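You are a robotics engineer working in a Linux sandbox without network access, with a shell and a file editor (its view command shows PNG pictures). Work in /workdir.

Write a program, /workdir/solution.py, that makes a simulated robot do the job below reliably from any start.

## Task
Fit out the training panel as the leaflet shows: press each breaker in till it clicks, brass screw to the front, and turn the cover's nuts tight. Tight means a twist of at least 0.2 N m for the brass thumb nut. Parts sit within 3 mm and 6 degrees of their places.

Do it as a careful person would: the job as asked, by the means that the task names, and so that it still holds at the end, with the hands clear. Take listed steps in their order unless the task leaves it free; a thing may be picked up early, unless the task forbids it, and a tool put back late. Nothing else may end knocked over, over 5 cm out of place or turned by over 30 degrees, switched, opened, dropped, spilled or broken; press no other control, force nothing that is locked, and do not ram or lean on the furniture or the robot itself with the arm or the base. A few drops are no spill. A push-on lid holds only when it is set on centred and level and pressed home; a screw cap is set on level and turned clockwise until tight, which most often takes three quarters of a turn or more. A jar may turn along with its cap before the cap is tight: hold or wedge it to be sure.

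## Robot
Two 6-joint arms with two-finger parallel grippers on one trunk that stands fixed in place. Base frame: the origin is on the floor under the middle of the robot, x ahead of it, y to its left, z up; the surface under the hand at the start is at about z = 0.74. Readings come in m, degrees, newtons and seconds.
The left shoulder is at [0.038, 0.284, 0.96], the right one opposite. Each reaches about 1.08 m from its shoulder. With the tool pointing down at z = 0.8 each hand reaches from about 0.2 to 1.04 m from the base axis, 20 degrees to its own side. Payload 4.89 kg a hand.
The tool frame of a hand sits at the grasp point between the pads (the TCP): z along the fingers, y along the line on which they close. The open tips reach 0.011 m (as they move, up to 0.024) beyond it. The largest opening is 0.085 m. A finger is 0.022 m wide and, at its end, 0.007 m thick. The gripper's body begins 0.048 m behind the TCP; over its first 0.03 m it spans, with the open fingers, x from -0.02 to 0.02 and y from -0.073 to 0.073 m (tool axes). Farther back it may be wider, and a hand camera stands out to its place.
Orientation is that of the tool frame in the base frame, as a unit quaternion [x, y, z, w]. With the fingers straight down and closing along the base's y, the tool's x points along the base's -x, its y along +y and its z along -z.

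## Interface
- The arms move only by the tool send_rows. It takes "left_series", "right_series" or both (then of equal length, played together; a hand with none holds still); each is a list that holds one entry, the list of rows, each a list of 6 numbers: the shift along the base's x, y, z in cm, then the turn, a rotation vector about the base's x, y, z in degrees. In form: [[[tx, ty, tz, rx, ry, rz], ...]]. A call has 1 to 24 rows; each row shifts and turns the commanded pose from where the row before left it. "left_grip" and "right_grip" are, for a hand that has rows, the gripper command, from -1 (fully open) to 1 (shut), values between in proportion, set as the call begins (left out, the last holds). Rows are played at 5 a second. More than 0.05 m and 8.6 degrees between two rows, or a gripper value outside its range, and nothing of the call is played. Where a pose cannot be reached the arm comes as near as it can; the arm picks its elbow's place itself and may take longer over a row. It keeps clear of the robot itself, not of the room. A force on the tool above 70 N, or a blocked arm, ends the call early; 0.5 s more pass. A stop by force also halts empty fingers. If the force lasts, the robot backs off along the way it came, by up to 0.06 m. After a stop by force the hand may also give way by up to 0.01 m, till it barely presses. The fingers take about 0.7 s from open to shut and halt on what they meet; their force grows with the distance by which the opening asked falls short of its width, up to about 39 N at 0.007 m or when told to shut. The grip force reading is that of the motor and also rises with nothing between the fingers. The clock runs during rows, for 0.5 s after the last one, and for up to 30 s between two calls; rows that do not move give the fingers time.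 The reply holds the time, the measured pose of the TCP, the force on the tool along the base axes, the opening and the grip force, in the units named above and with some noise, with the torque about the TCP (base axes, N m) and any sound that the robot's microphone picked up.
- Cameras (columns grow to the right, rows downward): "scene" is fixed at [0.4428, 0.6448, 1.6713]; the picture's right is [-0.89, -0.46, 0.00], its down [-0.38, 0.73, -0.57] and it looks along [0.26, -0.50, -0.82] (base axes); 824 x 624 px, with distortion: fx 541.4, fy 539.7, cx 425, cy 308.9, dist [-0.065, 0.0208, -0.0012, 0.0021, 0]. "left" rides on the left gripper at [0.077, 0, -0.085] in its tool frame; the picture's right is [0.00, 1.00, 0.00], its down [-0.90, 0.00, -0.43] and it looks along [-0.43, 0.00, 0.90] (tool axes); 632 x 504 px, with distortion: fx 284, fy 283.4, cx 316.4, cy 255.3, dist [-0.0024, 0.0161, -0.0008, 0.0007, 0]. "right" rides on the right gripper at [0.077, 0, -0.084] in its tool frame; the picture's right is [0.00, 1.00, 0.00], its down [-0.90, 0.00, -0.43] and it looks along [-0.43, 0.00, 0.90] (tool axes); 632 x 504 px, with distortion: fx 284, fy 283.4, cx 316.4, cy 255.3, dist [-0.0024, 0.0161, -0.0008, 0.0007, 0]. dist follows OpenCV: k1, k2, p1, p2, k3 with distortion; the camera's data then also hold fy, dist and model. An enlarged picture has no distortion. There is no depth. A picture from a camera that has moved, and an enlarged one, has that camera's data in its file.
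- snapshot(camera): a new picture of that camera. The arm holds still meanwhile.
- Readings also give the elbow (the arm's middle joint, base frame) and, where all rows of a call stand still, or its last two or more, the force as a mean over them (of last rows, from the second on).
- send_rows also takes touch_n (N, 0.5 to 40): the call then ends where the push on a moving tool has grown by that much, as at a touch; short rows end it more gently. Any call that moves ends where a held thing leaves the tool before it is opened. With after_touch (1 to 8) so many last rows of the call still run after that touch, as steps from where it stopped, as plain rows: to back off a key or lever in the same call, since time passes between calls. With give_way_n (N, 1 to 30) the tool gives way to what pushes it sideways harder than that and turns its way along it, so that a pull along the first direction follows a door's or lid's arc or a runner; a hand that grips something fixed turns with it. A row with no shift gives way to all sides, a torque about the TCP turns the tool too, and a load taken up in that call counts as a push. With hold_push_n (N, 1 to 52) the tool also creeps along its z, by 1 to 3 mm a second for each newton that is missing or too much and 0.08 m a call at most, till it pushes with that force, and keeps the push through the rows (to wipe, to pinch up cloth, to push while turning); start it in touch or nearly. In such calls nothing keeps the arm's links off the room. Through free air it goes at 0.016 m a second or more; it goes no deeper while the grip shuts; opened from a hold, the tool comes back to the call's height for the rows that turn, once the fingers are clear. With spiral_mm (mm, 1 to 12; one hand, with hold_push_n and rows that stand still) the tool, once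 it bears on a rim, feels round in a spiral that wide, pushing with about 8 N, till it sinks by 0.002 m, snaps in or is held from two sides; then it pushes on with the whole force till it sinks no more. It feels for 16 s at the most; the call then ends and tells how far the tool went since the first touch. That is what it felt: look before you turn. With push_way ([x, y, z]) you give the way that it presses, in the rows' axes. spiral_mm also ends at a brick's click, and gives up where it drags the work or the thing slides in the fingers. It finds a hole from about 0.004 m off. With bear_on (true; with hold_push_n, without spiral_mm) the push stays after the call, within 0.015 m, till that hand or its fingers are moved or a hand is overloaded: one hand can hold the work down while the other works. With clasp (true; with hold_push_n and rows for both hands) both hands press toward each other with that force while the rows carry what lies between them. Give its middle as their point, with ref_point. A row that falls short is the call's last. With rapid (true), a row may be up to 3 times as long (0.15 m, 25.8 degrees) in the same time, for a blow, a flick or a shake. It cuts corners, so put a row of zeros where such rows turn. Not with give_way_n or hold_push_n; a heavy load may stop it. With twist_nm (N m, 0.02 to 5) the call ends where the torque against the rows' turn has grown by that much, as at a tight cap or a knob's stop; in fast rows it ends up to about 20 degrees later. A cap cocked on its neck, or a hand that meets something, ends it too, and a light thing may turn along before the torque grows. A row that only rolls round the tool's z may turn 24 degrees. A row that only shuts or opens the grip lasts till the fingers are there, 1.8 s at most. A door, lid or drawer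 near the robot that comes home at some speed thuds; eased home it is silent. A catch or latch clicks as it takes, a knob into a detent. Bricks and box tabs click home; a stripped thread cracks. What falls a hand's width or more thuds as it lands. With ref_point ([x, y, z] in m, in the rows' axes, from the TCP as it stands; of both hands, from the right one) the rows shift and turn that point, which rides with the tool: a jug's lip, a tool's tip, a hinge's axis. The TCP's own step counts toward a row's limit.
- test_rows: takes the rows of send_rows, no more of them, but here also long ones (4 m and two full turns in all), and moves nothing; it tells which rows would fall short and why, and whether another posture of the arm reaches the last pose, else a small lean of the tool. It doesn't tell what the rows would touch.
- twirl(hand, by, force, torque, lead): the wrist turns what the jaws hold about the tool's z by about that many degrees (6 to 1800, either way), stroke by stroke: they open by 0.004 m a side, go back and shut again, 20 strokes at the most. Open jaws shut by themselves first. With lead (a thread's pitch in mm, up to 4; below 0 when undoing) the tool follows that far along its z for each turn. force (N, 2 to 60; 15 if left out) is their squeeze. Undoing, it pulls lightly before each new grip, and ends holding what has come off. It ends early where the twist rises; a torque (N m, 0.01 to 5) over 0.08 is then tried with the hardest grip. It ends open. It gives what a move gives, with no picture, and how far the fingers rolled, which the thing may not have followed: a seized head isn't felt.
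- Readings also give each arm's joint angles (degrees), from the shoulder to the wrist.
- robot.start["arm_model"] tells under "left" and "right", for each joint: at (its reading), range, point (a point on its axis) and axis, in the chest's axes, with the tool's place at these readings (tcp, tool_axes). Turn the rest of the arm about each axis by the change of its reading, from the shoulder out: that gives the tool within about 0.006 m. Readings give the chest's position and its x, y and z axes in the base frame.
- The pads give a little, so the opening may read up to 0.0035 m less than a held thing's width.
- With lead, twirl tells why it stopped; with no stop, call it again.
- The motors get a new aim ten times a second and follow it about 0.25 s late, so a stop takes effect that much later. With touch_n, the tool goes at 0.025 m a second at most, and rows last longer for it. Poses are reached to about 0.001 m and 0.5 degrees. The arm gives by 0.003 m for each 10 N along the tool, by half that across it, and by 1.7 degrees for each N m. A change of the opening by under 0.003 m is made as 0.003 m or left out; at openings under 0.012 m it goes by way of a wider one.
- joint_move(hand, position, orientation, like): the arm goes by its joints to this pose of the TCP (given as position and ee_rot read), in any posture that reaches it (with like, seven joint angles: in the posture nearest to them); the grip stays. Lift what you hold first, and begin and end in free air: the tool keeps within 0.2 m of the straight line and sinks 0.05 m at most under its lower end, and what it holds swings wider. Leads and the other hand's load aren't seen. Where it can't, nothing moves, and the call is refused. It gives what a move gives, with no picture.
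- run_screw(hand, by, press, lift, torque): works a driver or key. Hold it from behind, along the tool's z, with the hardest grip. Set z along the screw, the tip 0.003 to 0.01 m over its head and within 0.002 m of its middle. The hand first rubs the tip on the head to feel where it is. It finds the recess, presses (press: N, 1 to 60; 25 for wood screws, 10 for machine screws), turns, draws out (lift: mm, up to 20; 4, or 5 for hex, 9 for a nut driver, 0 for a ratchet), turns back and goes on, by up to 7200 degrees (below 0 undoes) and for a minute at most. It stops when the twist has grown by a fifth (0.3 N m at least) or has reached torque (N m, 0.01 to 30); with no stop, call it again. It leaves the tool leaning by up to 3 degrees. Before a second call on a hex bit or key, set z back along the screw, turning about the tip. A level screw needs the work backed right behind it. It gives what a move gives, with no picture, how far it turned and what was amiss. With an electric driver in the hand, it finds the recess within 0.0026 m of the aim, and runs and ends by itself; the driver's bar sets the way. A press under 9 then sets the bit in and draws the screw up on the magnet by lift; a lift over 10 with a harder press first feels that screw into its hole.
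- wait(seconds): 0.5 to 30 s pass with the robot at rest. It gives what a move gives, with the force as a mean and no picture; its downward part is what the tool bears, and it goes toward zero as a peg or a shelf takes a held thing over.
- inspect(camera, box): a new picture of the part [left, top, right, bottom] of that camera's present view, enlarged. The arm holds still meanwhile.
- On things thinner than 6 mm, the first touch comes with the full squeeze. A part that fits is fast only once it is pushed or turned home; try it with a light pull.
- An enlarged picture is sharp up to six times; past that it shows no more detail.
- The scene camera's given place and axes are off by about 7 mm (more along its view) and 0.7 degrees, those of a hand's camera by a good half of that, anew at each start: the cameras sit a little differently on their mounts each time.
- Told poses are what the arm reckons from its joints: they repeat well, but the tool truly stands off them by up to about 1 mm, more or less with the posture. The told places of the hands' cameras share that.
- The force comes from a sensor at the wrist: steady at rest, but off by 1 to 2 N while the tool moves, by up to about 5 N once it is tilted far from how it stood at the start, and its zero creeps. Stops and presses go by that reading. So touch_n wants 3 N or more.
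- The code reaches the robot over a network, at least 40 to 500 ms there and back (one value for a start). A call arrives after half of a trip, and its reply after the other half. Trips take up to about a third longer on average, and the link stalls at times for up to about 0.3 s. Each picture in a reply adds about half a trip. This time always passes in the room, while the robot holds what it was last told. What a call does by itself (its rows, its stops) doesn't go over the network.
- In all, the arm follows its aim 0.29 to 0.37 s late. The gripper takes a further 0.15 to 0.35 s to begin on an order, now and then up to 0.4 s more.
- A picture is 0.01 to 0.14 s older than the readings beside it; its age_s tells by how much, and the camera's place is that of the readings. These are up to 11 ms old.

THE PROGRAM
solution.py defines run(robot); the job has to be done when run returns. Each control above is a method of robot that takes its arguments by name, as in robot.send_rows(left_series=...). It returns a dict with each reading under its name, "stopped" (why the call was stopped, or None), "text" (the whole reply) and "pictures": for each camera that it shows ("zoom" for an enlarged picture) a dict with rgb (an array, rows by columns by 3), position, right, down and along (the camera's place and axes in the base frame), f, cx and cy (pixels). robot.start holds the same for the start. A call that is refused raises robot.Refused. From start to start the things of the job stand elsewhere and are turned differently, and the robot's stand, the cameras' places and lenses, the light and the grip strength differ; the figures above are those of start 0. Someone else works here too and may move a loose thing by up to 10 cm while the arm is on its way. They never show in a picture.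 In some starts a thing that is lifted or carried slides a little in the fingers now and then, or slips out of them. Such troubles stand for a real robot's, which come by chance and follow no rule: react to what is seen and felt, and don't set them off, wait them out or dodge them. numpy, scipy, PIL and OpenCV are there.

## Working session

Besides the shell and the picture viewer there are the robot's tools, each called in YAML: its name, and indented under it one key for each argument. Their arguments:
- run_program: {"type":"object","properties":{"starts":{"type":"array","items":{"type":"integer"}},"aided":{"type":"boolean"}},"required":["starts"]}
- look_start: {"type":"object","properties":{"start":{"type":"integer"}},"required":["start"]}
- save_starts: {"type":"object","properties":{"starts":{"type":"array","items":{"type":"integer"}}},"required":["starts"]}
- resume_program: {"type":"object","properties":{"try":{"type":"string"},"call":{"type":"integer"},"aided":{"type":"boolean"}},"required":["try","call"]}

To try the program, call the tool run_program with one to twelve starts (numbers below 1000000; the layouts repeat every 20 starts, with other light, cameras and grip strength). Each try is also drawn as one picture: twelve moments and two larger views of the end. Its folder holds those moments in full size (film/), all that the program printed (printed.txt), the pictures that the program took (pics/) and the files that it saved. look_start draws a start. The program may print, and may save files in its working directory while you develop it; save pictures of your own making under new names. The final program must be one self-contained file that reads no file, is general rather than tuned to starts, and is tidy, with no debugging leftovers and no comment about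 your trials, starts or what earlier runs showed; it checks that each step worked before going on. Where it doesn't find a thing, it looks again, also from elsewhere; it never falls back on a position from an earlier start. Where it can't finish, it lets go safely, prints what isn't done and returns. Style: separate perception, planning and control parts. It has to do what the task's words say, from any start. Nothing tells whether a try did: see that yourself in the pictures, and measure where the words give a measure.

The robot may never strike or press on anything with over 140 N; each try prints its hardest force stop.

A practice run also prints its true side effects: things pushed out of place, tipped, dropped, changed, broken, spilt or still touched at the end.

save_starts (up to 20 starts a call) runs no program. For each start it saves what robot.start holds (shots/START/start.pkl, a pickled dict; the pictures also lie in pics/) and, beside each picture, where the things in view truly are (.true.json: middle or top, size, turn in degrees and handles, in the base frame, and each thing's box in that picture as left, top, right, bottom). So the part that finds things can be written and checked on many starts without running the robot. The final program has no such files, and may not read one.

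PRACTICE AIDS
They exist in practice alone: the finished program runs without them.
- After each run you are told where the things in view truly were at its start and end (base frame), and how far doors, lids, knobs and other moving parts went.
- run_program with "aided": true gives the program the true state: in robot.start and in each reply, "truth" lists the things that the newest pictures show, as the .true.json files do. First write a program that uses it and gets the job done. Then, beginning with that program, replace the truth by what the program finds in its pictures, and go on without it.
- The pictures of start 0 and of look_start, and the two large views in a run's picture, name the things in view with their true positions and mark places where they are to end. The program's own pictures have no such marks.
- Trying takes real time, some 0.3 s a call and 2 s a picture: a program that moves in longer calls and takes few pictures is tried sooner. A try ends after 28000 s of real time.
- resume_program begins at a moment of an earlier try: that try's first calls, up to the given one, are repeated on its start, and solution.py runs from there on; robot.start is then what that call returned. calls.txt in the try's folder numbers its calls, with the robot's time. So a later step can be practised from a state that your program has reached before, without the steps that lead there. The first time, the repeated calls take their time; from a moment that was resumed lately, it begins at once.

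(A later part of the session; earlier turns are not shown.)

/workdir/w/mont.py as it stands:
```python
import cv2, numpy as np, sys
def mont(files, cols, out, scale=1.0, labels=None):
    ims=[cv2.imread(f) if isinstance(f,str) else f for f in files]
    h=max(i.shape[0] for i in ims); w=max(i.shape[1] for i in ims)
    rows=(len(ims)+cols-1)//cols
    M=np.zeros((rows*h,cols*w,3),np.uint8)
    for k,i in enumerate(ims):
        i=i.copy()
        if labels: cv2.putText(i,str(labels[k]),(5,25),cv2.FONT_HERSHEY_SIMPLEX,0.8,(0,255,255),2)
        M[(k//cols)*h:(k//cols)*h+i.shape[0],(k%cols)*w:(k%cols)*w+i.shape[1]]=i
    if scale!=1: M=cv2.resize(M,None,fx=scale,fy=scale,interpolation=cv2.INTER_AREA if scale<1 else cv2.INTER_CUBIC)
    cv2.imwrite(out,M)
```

run_program:
  starts: [0,1,4,5,6,10,13,14,15,16]
  aided: true

```text
start 0: the program ran to its end; ended at 69 s after 45 calls; force stops 0; side effects: none; picture: runs/008_start0/film.png
truly, at the start (base frame, m): training panel middle [0.78, 0.126, 0.776], turned 38.0 degrees; neutral bar middle [0.75, 0.382, 0.762], turned 0.0 degrees; ground bar middle [0.75, 0.338, 0.762], turned 0.0 degrees; panel cover middle [0.825, 0.494, 0.774], turned 0.0 degrees; main breaker middle [0.848, -0.149, 0.783], turned -89.0 degrees; twenty amp breaker middle [0.729, -0.188, 0.783], turned -89.0 degrees; fifteen amp breaker middle [0.851, -0.283, 0.783], turned -89.0 degrees; ground fault breaker middle [0.834, -0.355, 0.761], turned -134.0 degrees; fifteen amp breaker middle [0.85, -0.227, 0.783], turned -89.0 degrees; twenty amp breaker middle [0.731, -0.292, 0.783], turned -89.0 degrees; twenty amp breaker middle [0.749, -0.135, 0.761], turned -81.0 degrees; ground fault breaker middle [0.73,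 -0.24, 0.783], turned -89.0 degrees; fifteen amp breaker middle [0.733, -0.344, 0.783], turned -89.0 degrees; brass thumb nut middle [0.864, 0.345, 0.759], turned 11.0 degrees; brass thumb nut middle [0.93, 0.36, 0.759], turned -90.0 degrees; breaker board middle [0.792, -0.238, 0.744], turned -89.0 degrees
truly, at the end (base frame, m): training panel middle [0.78, 0.126, 0.776], turned 38.0 degrees; neutral bar middle [0.75, 0.382, 0.762], turned 0.0 degrees; ground bar middle [0.75, 0.338, 0.762], turned 0.0 degrees; panel cover middle [0.825, 0.494, 0.774], turned 0.0 degrees; main breaker middle [0.848, -0.149, 0.783], turned -89.0 degrees; twenty amp breaker middle [0.729, -0.188, 0.783], turned -89.0 degrees; fifteen amp breaker middle [0.851, -0.283, 0.783], turned -89.0 degrees; ground fault breaker middle [0.834, -0.355, 0.761], turned -134.0 degrees; fifteen amp breaker middle [0.85, -0.227, 0.783], turned -89.0 degrees; twenty amp breaker middle [0.731, -0.292, 0.783], turned -89.0 degrees; twenty amp breaker middle [0.749, -0.135, 0.761], turned -81.0 degrees; ground fault breaker middle [0.73, -0.24, 0.783], turned -89.0 degrees; fifteen amp breaker middle [0.733, -0.344, 0.783], turned -89.0 degrees; brass thumb nut middle [0.864, 0.345, 0.759], turned 11.0 degrees; brass thumb nut middle [0.93, 0.36, 0.759], turned -90.0 degrees

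start 1: the program ran to its end; ended at 83 s after 49 calls; force stops 0; side effects: none; picture: runs/008_start1/film.png
truly, at the start (base frame, m): training panel middle [0.684, 0.116, 0.776], turned -83.0 degrees; neutral bar middle [0.65, 0.382, 0.762], turned 0.0 degrees; ground bar middle [0.65, 0.338, 0.762], turned 0.0 degrees; panel cover middle [0.725, 0.494, 0.774], turned 0.0 degrees; main breaker middle [0.753, -0.118, 0.783], turned -90.0 degrees; twenty amp breaker middle [0.633, -0.154, 0.783], turned -90.0 degrees; fifteen amp breaker middle [0.743, -0.258, 0.761], turned -97.0 degrees; ground fault breaker middle [0.753, -0.308, 0.783], turned -90.0 degrees; fifteen amp breaker middle [0.753, -0.196, 0.783], turned -90.0 degrees; twenty amp breaker middle [0.633, -0.258, 0.783], turned -90.0 degrees; twenty amp breaker middle [0.633, -0.102, 0.783], turned -90.0 degrees; ground fault breaker middle [0.633, -0.206, 0.783], turned -90.0 degrees; fifteen amp breaker middle [0.642, -0.317, 0.761], turned -93.0 degrees; brass thumb nut middle [0.76, 0.36, 0.759], turned -90.0 degrees; brass thumb nut middle [0.841, 0.365, 0.759], turned 115.0 degrees; breaker board middle [0.695, -0.206, 0.744], turned -90.0 degrees
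truly, at the end (base frame, m): training panel middle [0.684, 0.116, 0.776], turned -83.0 degrees; neutral bar middle [0.65, 0.382, 0.762], turned 0.0 degrees; ground bar middle [0.65, 0.338, 0.762], turned 0.0 degrees; panel cover middle [0.725, 0.494, 0.774], turned 0.0 degrees; main breaker middle [0.753, -0.118, 0.783], turned -90.0 degrees; twenty amp breaker middle [0.633, -0.154, 0.783], turned -90.0 degrees; fifteen amp breaker middle [0.743, -0.258, 0.761], turned -97.0 degrees; ground fault breaker middle [0.753, -0.308, 0.783], turned -90.0 degrees; fifteen amp breaker middle [0.753, -0.196, 0.783], turned -90.0 degrees; twenty amp breaker middle [0.633, -0.258, 0.783], turned -90.0 degrees; twenty amp breaker middle [0.633, -0.102, 0.783], turned -90.0 degrees; ground fault breaker middle [0.633, -0.206, 0.783], turned -90.0 degrees; fifteen amp breaker middle [0.642, -0.317, 0.761], turned -93.0 degrees; brass thumb nut middle [0.76, 0.36, 0.759], turned -90.0 degrees; brass thumb nut middle [0.841, 0.365, 0.759], turned 115.0 degrees

start 4: the program ran to its end; ended at 74 s after 50 calls; force stops 0; side effects: none; picture: runs/008_start4/film.png
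truly, at the start (base frame, m): training panel middle [0.67, -0.008, 0.776], turned -8.0 degrees; neutral bar middle [0.534, 0.234, 0.753], turned -65.0 degrees; ground bar middle [0.651, 0.201, 0.758], turned 161.0 degrees; panel cover middle [0.725, 0.394, 0.774], turned 0.0 degrees; main breaker middle [0.752, -0.25, 0.783], turned -93.0 degrees; twenty amp breaker middle [0.63, -0.279, 0.783], turned -93.0 degrees; fifteen amp breaker middle [0.744, -0.384, 0.783], turned -93.0 degrees; ground fault breaker middle [0.741, -0.44, 0.783], turned -93.0 degrees; fifteen amp breaker middle [0.747, -0.328, 0.783], turned -93.0 degrees; twenty amp breaker middle [0.624, -0.383, 0.783], turned -93.0 degrees; twenty amp breaker middle [0.633, -0.227, 0.783], turned -93.0 degrees; ground fault breaker middle [0.627, -0.331, 0.783], turned -93.0 degrees; fifteen amp breaker middle [0.621, -0.435, 0.783], turned -93.0 degrees; brass thumb nut middle [0.76, 0.26, 0.759], turned -90.0 degrees; brass thumb nut middle [0.83, 0.26, 0.759], turned -90.0 degrees; breaker board middle [0.689, -0.334, 0.744], turned -93.0 degrees
truly, at the end (base frame, m): training panel middle [0.67, -0.008, 0.776], turned -8.0 degrees; neutral bar middle [0.534, 0.234, 0.753], turned -65.0 degrees; ground bar middle [0.651, 0.201, 0.758], turned 161.0 degrees; panel cover middle [0.725, 0.394, 0.774], turned 0.0 degrees; main breaker middle [0.752, -0.25, 0.783], turned -93.0 degrees; twenty amp breaker middle [0.63, -0.279, 0.783], turned -93.0 degrees; fifteen amp breaker middle [0.744, -0.384, 0.783], turned -93.0 degrees; ground fault breaker middle [0.741, -0.44, 0.783], turned -93.0 degrees; fifteen amp breaker middle [0.747, -0.328, 0.783], turned -93.0 degrees; twenty amp breaker middle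 [0.624, -0.383, 0.783], turned -93.0 degrees; twenty amp breaker middle [0.633, -0.227, 0.783], turned -93.0 degrees; ground fault breaker middle [0.627, -0.331, 0.783], turned -93.0 degrees; fifteen amp breaker middle [0.621, -0.435, 0.783], turned -93.0 degrees; brass thumb nut middle [0.76, 0.26, 0.759], turned -90.0 degrees; brass thumb nut middle [0.83, 0.26, 0.759], turned -90.0 degrees; folded blue t-shirt middle [0.504, 0.806, 0.769], turned -89.0 degrees

start 5: the program ran to its end; ended at 76 s after 50 calls; force stops 0; side effects: none; picture: runs/008_start5/film.png
truly, at the start (base frame, m): training panel middle [0.563, -0.03, 0.776], turned 161.0 degrees; neutral bar middle [0.545, 0.278, 0.762], turned 1.0 degrees; ground bar middle [0.423, 0.204, 0.753], turned -7.0 degrees; panel cover middle [0.618, 0.391, 0.774], turned 1.0 degrees; main breaker middle [0.661, -0.233, 0.783], turned -91.0 degrees; twenty amp breaker middle [0.541, -0.268, 0.783], turned -91.0 degrees; fifteen amp breaker middle [0.659, -0.367, 0.783], turned -91.0 degrees; ground fault breaker middle [0.659, -0.423, 0.783], turned -91.0 degrees; fifteen amp breaker middle [0.66, -0.311, 0.783], turned -91.0 degrees; twenty amp breaker middle [0.539, -0.372, 0.783], turned -91.0 degrees; twenty amp breaker middle [0.541, -0.216, 0.783], turned -91.0 degrees; ground fault breaker middle [0.54, -0.32, 0.783], turned -91.0 degrees; fifteen amp breaker middle [0.518, -0.438, 0.761], turned -105.0 degrees; brass thumb nut middle [0.655, 0.258, 0.759], turned -89.0 degrees; brass thumb nut middle [0.725, 0.258, 0.759], turned -89.0 degrees; breaker board middle [0.602, -0.32, 0.744], turned -91.0 degrees
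truly, at the end (base frame, m): training panel middle [0.563, -0.03, 0.776], turned 161.0 degrees; neutral bar middle [0.545, 0.278, 0.762], turned 1.0 degrees; ground bar middle [0.423, 0.204, 0.753], turned -7.0 degrees; panel cover middle [0.618, 0.391, 0.774], turned 1.0 degrees; main breaker middle [0.661, -0.233, 0.783], turned -91.0 degrees; twenty amp breaker middle [0.541, -0.268, 0.783], turned -91.0 degrees; fifteen amp breaker middle [0.659, -0.367, 0.783], turned -91.0 degrees; ground fault breaker middle [0.659, -0.423, 0.783], turned -91.0 degrees; fifteen amp breaker middle [0.66, -0.311, 0.783], turned -91.0 degrees; twenty amp breaker middle [0.539, -0.372, 0.783], turned -91.0 degrees; twenty amp breaker middle [0.541, -0.216, 0.783], turned -91.0 degrees; ground fault breaker middle [0.54, -0.32, 0.783], turned -91.0 degrees; fifteen amp breaker middle [0.518, -0.438, 0.761], turned -105.0 degrees; brass thumb nut middle [0.655, 0.258, 0.759], turned -89.0 degrees; brass thumb nut middle [0.725, 0.258, 0.759], turned -89.0 degrees; folded blue t-shirt middle [0.403, 0.806, 0.769], turned -89.0 degrees

start 6: the program ran to its end; ended at 91 s after 49 calls; force stops 0; side effects: none; picture: runs/008_start6/film.png
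truly, at the start (base frame, m): training panel middle [0.736, 0.071, 0.776], turned 73.0 degrees; neutral bar middle [0.667, 0.326, 0.762], turned 5.0 degrees; ground bar middle [0.7, 0.288, 0.762], turned 0.0 degrees; panel cover middle [0.775, 0.444, 0.774], turned 0.0 degrees; main breaker middle [0.78, -0.202, 0.783], turned -77.0 degrees; twenty amp breaker middle [0.671, -0.264, 0.783], turned -77.0 degrees; fifteen amp breaker middle [0.81, -0.333, 0.783], turned -77.0 degrees; ground fault breaker middle [0.825, -0.407, 0.761], turned -114.0 degrees; fifteen amp breaker middle [0.798, -0.278, 0.783], turned -77.0 degrees; twenty amp breaker middle [0.694, -0.366, 0.783], turned -77.0 degrees; twenty amp breaker middle [0.66, -0.213, 0.783], turned -77.0 degrees; ground fault breaker middle [0.683, -0.315, 0.783], turned -77.0 degrees; fifteen amp breaker middle [0.724, -0.419, 0.761], turned -162.0 degrees; brass thumb nut middle [0.81, 0.31, 0.759], turned -90.0 degrees; brass thumb nut middle [0.896, 0.325, 0.759], turned -32.0 degrees; breaker board middle [0.743, -0.301, 0.744], turned -77.0 degrees
truly, at the end (base frame, m): training panel middle [0.736, 0.071, 0.776], turned 73.0 degrees; neutral bar middle [0.667, 0.326, 0.762], turned 5.0 degrees; ground bar middle [0.7, 0.288, 0.762], turned 0.0 degrees; panel cover middle [0.775, 0.444, 0.774], turned 0.0 degrees; main breaker middle [0.78, -0.202, 0.783], turned -77.0 degrees; twenty amp breaker middle [0.671, -0.264, 0.783], turned -77.0 degrees; fifteen amp breaker middle [0.81, -0.333, 0.783], turned -77.0 degrees; ground fault breaker middle [0.825, -0.407, 0.761], turned -114.0 degrees; fifteen amp breaker middle [0.798, -0.278, 0.783], turned -77.0 degrees; twenty amp breaker middle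 [0.694, -0.366, 0.783], turned -77.0 degrees; twenty amp breaker middle [0.66, -0.213, 0.783], turned -77.0 degrees; ground fault breaker middle [0.683, -0.315, 0.783], turned -77.0 degrees; fifteen amp breaker middle [0.724, -0.419, 0.761], turned -162.0 degrees; brass thumb nut middle [0.81, 0.31, 0.759], turned -90.0 degrees; brass thumb nut middle [0.896, 0.325, 0.759], turned -32.0 degrees

start 10: the program ran to its end; ended at 87 s after 50 calls; force stops 0; side effects: none; picture: runs/008_start10/film.png
truly, at the start (base frame, m): training panel middle [0.601, 0.066, 0.776], turned 153.0 degrees; neutral bar middle [0.519, 0.346, 0.762], turned -3.0 degrees; ground bar middle [0.583, 0.291, 0.762], turned -2.0 degrees; panel cover middle [0.664, 0.444, 0.774], turned -2.0 degrees; main breaker middle [0.703, -0.168, 0.783], turned -90.0 degrees; twenty amp breaker middle [0.583, -0.204, 0.783], turned -90.0 degrees; fifteen amp breaker middle [0.691, -0.295, 0.761], turned 84.0 degrees; ground fault breaker middle [0.703, -0.358, 0.783], turned -90.0 degrees; fifteen amp breaker middle [0.703, -0.246, 0.783], turned -90.0 degrees; twenty amp breaker middle [0.583, -0.308, 0.783], turned -90.0 degrees; twenty amp breaker middle [0.585, -0.135, 0.761], turned 87.0 degrees; ground fault breaker middle [0.583, -0.256, 0.783], turned -90.0 degrees; fifteen amp breaker middle [0.583, -0.36, 0.783], turned -90.0 degrees; brass thumb nut middle [0.694, 0.309, 0.759], turned -92.0 degrees; brass thumb nut middle [0.77, 0.322, 0.759], turned 5.0 degrees; breaker board middle [0.645, -0.256, 0.744], turned -90.0 degrees
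truly, at the end (base frame, m): training panel middle [0.601, 0.066, 0.776], turned 153.0 degrees; neutral bar middle [0.519, 0.346, 0.762], turned -3.0 degrees; ground bar middle [0.583, 0.291, 0.762], turned -2.0 degrees; panel cover middle [0.664, 0.444, 0.774], turned -2.0 degrees; main breaker middle [0.703, -0.168, 0.783], turned -90.0 degrees; twenty amp breaker middle [0.583, -0.204, 0.783], turned -90.0 degrees; fifteen amp breaker middle [0.691, -0.295, 0.761], turned 84.0 degrees; ground fault breaker middle [0.703, -0.358, 0.783], turned -90.0 degrees; fifteen amp breaker middle [0.703, -0.246, 0.783], turned -90.0 degrees; twenty amp breaker middle [0.583, -0.308, 0.783], turned -90.0 degrees; twenty amp breaker middle [0.585, -0.135, 0.761], turned 87.0 degrees; ground fault breaker middle [0.583, -0.256, 0.783], turned -90.0 degrees; fifteen amp breaker middle [0.583, -0.36, 0.783], turned -90.0 degrees; brass thumb nut middle [0.694, 0.309, 0.759], turned -92.0 degrees; brass thumb nut middle [0.77, 0.322, 0.759], turned 5.0 degrees; folded blue t-shirt middle [0.454, 0.856, 0.769], turned -89.0 degrees

start 13: the program ran to its end; ended at 79 s after 50 calls; force stops 0; side effects: none; picture: runs/008_start13/film.png
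truly, at the start (base frame, m): training panel middle [0.617, -0.034, 0.776], turned -94.0 degrees; neutral bar middle [0.378, 0.141, 0.753], turned 67.0 degrees; ground bar middle [0.517, 0.201, 0.762], turned 75.0 degrees; panel cover middle [0.625, 0.344, 0.774], turned 0.0 degrees; main breaker middle [0.653, -0.268, 0.783], turned -90.0 degrees; twenty amp breaker middle [0.533, -0.304, 0.783], turned -90.0 degrees; fifteen amp breaker middle [0.653, -0.402, 0.783], turned -90.0 degrees; ground fault breaker middle [0.653, -0.458, 0.783], turned -90.0 degrees; fifteen amp breaker middle [0.653, -0.346, 0.783], turned -90.0 degrees; twenty amp breaker middle [0.533, -0.408, 0.783], turned -90.0 degrees; twenty amp breaker middle [0.533, -0.252, 0.783], turned -90.0 degrees; ground fault breaker middle [0.533, -0.356, 0.783], turned -90.0 degrees; fifteen amp breaker middle [0.511, -0.48, 0.761], turned -116.0 degrees; brass thumb nut middle [0.64, 0.219, 0.759], turned 159.0 degrees; brass thumb nut middle [0.73, 0.21, 0.759], turned -90.0 degrees; breaker board middle [0.595, -0.356, 0.744], turned -90.0 degrees
truly, at the end (base frame, m): training panel middle [0.617, -0.034, 0.776], turned -94.0 degrees; neutral bar middle [0.378, 0.141, 0.753], turned 67.0 degrees; ground bar middle [0.517, 0.201, 0.762], turned 75.0 degrees; panel cover middle [0.625, 0.344, 0.774], turned 0.0 degrees; main breaker middle [0.653, -0.268, 0.783], turned -90.0 degrees; twenty amp breaker middle [0.533, -0.304, 0.783], turned -90.0 degrees; fifteen amp breaker middle [0.653, -0.402, 0.783], turned -90.0 degrees; ground fault breaker middle [0.653, -0.458, 0.783], turned -90.0 degrees; fifteen amp breaker middle [0.653, -0.346, 0.783], turned -90.0 degrees; twenty amp breaker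 middle [0.533, -0.408, 0.783], turned -90.0 degrees; twenty amp breaker middle [0.533, -0.252, 0.783], turned -90.0 degrees; ground fault breaker middle [0.533, -0.356, 0.783], turned -90.0 degrees; fifteen amp breaker middle [0.511, -0.48, 0.761], turned -116.0 degrees; brass thumb nut middle [0.64, 0.219, 0.759], turned 159.0 degrees; brass thumb nut middle [0.73, 0.21, 0.759], turned -90.0 degrees; folded blue t-shirt middle [0.403, 0.756, 0.769], turned -89.0 degrees

start 14: the program ran to its end; ended at 75 s after 47 calls; force stops 0; side effects: none; picture: runs/008_start14/film.png
truly, at the start (base frame, m): training panel middle [0.748, 0.068, 0.776], turned -88.0 degrees; neutral bar middle [0.752, 0.335, 0.762], turned -179.0 degrees; ground bar middle [0.748, 0.281, 0.762], turned 4.0 degrees; panel cover middle [0.812, 0.442, 0.774], turned 4.0 degrees; main breaker middle [0.866, -0.183, 0.783], turned -92.0 degrees; twenty amp breaker middle [0.744, -0.213, 0.783], turned -92.0 degrees; fifteen amp breaker middle [0.86, -0.317, 0.783], turned -92.0 degrees; ground fault breaker middle [0.873, -0.378, 0.761], turned 20.0 degrees; fifteen amp breaker middle [0.862, -0.261, 0.783], turned -92.0 degrees; twenty amp breaker middle [0.74, -0.317, 0.783], turned -92.0 degrees; twenty amp breaker middle [0.746, -0.161, 0.783], turned -92.0 degrees; ground fault breaker middle [0.742, -0.265, 0.783], turned -92.0 degrees; fifteen amp breaker middle [0.737, -0.369, 0.783], turned -92.0 degrees; brass thumb nut middle [0.856, 0.311, 0.759], turned -86.0 degrees; brass thumb nut middle [0.936, 0.307, 0.759], turned 42.0 degrees; breaker board middle [0.804, -0.268, 0.744], turned -92.0 degrees
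truly, at the end (base frame, m): training panel middle [0.748, 0.068, 0.776], turned -88.0 degrees; neutral bar middle [0.752, 0.335, 0.762], turned -179.0 degrees; ground bar middle [0.748, 0.281, 0.762], turned 4.0 degrees; panel cover middle [0.812, 0.442, 0.774], turned 4.0 degrees; main breaker middle [0.866, -0.183, 0.783], turned -92.0 degrees; twenty amp breaker middle [0.744, -0.213, 0.783], turned -92.0 degrees; fifteen amp breaker middle [0.86, -0.317, 0.783], turned -92.0 degrees; ground fault breaker middle [0.873, -0.378, 0.761], turned 20.0 degrees; fifteen amp breaker middle [0.862, -0.261, 0.783], turned -92.0 degrees; twenty amp breaker middle [0.74, -0.317, 0.783], turned -92.0 degrees; twenty amp breaker middle [0.746, -0.161, 0.783], turned -92.0 degrees; ground fault breaker middle [0.742, -0.265, 0.783], turned -92.0 degrees; fifteen amp breaker middle [0.737, -0.369, 0.783], turned -92.0 degrees; brass thumb nut middle [0.856, 0.311, 0.759], turned -86.0 degrees; brass thumb nut middle [0.936, 0.307, 0.759], turned 42.0 degrees

start 15: the program ran to its end; ended at 101 s after 50 calls; force stops 0; side effects: none; picture: runs/008_start15/film.png
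truly, at the start (base frame, m): training panel middle [0.606, 0.019, 0.776], turned 127.0 degrees; neutral bar middle [0.6, 0.282, 0.762], turned 0.0 degrees; ground bar middle [0.511, 0.252, 0.76], turned -178.0 degrees; panel cover middle [0.675, 0.394, 0.774], turned 0.0 degrees; main breaker middle [0.694, -0.247, 0.783], turned -84.0 degrees; twenty amp breaker middle [0.578, -0.294, 0.783], turned -84.0 degrees; fifteen amp breaker middle [0.707, -0.38, 0.783], turned -84.0 degrees; ground fault breaker middle [0.712, -0.436, 0.783], turned -84.0 degrees; fifteen amp breaker middle [0.701, -0.325, 0.783], turned -84.0 degrees; twenty amp breaker middle [0.561, -0.402, 0.761], turned -108.0 degrees; twenty amp breaker middle [0.573, -0.243, 0.783], turned -84.0 degrees; ground fault breaker middle [0.583, -0.346, 0.783], turned -84.0 degrees; fifteen amp breaker middle [0.593, -0.45, 0.783], turned -84.0 degrees; brass thumb nut middle [0.71, 0.26, 0.759], turned -90.0 degrees; brass thumb nut middle [0.762, 0.266, 0.759], turned 159.0 degrees; breaker board middle [0.645, -0.34, 0.744], turned -84.0 degrees
truly, at the end (base frame, m): training panel middle [0.606, 0.019, 0.776], turned 127.0 degrees; neutral bar middle [0.6, 0.282, 0.762], turned 0.0 degrees; ground bar middle [0.511, 0.252, 0.76], turned -178.0 degrees; panel cover middle [0.675, 0.394, 0.774], turned 0.0 degrees; main breaker middle [0.694, -0.247, 0.783], turned -84.0 degrees; twenty amp breaker middle [0.578, -0.294, 0.783], turned -84.0 degrees; fifteen amp breaker middle [0.707, -0.38, 0.783], turned -84.0 degrees; ground fault breaker middle [0.712, -0.436, 0.783], turned -84.0 degrees; fifteen amp breaker middle [0.701, -0.325, 0.783], turned -84.0 degrees; twenty amp breaker middle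 [0.561, -0.402, 0.761], turned -108.0 degrees; twenty amp breaker middle [0.573, -0.243, 0.783], turned -84.0 degrees; ground fault breaker middle [0.583, -0.346, 0.783], turned -84.0 degrees; fifteen amp breaker middle [0.593, -0.45, 0.783], turned -84.0 degrees; brass thumb nut middle [0.71, 0.26, 0.759], turned -90.0 degrees; breaker board middle [0.645, -0.34, 0.744], turned -84.0 degrees

start 16: the program ran to its end; ended at 84 s after 49 calls; force stops 0; side effects: none; picture: runs/008_start16/film.png
truly, at the start (base frame, m): training panel middle [0.733, -0.018, 0.776], turned -91.0 degrees; neutral bar middle [0.7, 0.232, 0.762], turned 0.0 degrees; ground bar middle [0.7, 0.188, 0.762], turned 0.0 degrees; panel cover middle [0.775, 0.344, 0.774], turned 0.0 degrees; main breaker middle [0.837, -0.296, 0.775], turned -27.0 degrees; twenty amp breaker middle [0.689, -0.298, 0.783], turned -101.0 degrees; fifteen amp breaker middle [0.789, -0.417, 0.783], turned -101.0 degrees; ground fault breaker middle [0.778, -0.472, 0.783], turned -101.0 degrees; fifteen amp breaker middle [0.799, -0.362, 0.783], turned -101.0 degrees; twenty amp breaker middle [0.67, -0.4, 0.783], turned -101.0 degrees; twenty amp breaker middle [0.698, -0.247, 0.783], turned -101.0 degrees; ground fault breaker middle [0.679, -0.349, 0.783], turned -101.0 degrees; fifteen amp breaker middle [0.66, -0.452, 0.783], turned -101.0 degrees; brass thumb nut middle [0.81, 0.21, 0.759], turned -90.0 degrees; brass thumb nut middle [0.88, 0.21, 0.759], turned -90.0 degrees; breaker board middle [0.74, -0.361, 0.744], turned -101.0 degrees
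truly, at the end (base frame, m): training panel middle [0.733, -0.018, 0.776], turned -91.0 degrees; neutral bar middle [0.7, 0.232, 0.762], turned 0.0 degrees; ground bar middle [0.7, 0.188, 0.762], turned 0.0 degrees; panel cover middle [0.775, 0.344, 0.774], turned 0.0 degrees; main breaker middle [0.837, -0.296, 0.775], turned -27.0 degrees; twenty amp breaker middle [0.689, -0.298, 0.783], turned -101.0 degrees; fifteen amp breaker middle [0.789, -0.417, 0.783], turned -101.0 degrees; ground fault breaker middle [0.778, -0.472, 0.783], turned -101.0 degrees; fifteen amp breaker middle [0.799, -0.362, 0.783], turned -101.0 degrees; twenty amp breaker middle [0.67, -0.4, 0.783], turned -101.0 degrees; twenty amp breaker middle [0.698, -0.247, 0.783], turned -101.0 degrees; ground fault breaker middle [0.679, -0.349, 0.783], turned -101.0 degrees; fifteen amp breaker middle [0.66, -0.452, 0.783], turned -101.0 degrees; brass thumb nut middle [0.81, 0.21, 0.759], turned -90.0 degrees; brass thumb nut middle [0.88, 0.21, 0.759], turned -90.0 degrees; folded blue t-shirt middle [0.553, 0.756, 0.769], turned -89.0 degrees
```

```bash
cd /workdir/w; python3 - <<'E'
import pickle,cv2,numpy as np
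from mont import mont
S=[0,1,4,5,6,10,13,14,15,16]
ims=[]
for s in S:
    L,tr,st=pickle.load(open(f'../runs/008_start{s}/log.pkl','rb'))
    g=lambda t:[list(e[-1]['pictures'].values())[0]['rgb'][::-1,::-1,::-1].copy() for e in L if e[0].startswith(t)]
    ims+=g('leaf_')
    print(s,[(t['centre'],t['yaw'],t['size']) for t in tr if 'leaflet' in t['name']],sorted({t['name'] for t in tr if not any(k in t['name'] for k in('breaker','bar','nut','panel'))}),len(g('cal_left')),len(g('cal_right')))
    if s==13: mont(g('survey')+g('leafwide')+g('cal')[:3],4,'b.png',scale=0.7)
mont(ims[:9],3,'a.png',scale=1.0,labels=S)
E
```

```text
0 [([1.084, 0.08, 0.873], -91.0, [0.42, 0.193, 0.265])] ['cover board'] 6 3
1 [([0.971, 0.061, 0.873], -87.0, [0.42, 0.193, 0.265])] ['cover board'] 6 6
4 [([0.969, -0.031, 0.873], -89.0, [0.42, 0.193, 0.265])] ['cover board', 'folded blue t-shirt'] 6 6
5 [([0.865, -0.037, 0.873], -89.0, [0.42, 0.193, 0.265])] ['cover board', 'folded blue t-shirt'] 6 6
6 [([1.029, 0.022, 0.873], -90.0, [0.42, 0.193, 0.265])] ['cover board'] 6 6
10 [([0.923, 0.031, 0.873], -90.0, [0.42, 0.193, 0.265])] ['cover board'] 6 6
13 [([0.885, -0.05, 0.873], -90.0, [0.42, 0.193, 0.265])] ['cover board', 'folded blue t-shirt'] 6 6
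14 [([1.085, 0.05, 0.873], -90.0, [0.42, 0.193, 0.265])] ['cover board'] 6 4
15 [([0.914, -0.023, 0.873], -91.0, [0.42, 0.193, 0.265])] ['cover board'] 6 6
16 [([1.02, -0.094, 0.873], -86.0, [0.42, 0.193, 0.265])] ['cover board', 'folded blue t-shirt'] 6 6
```

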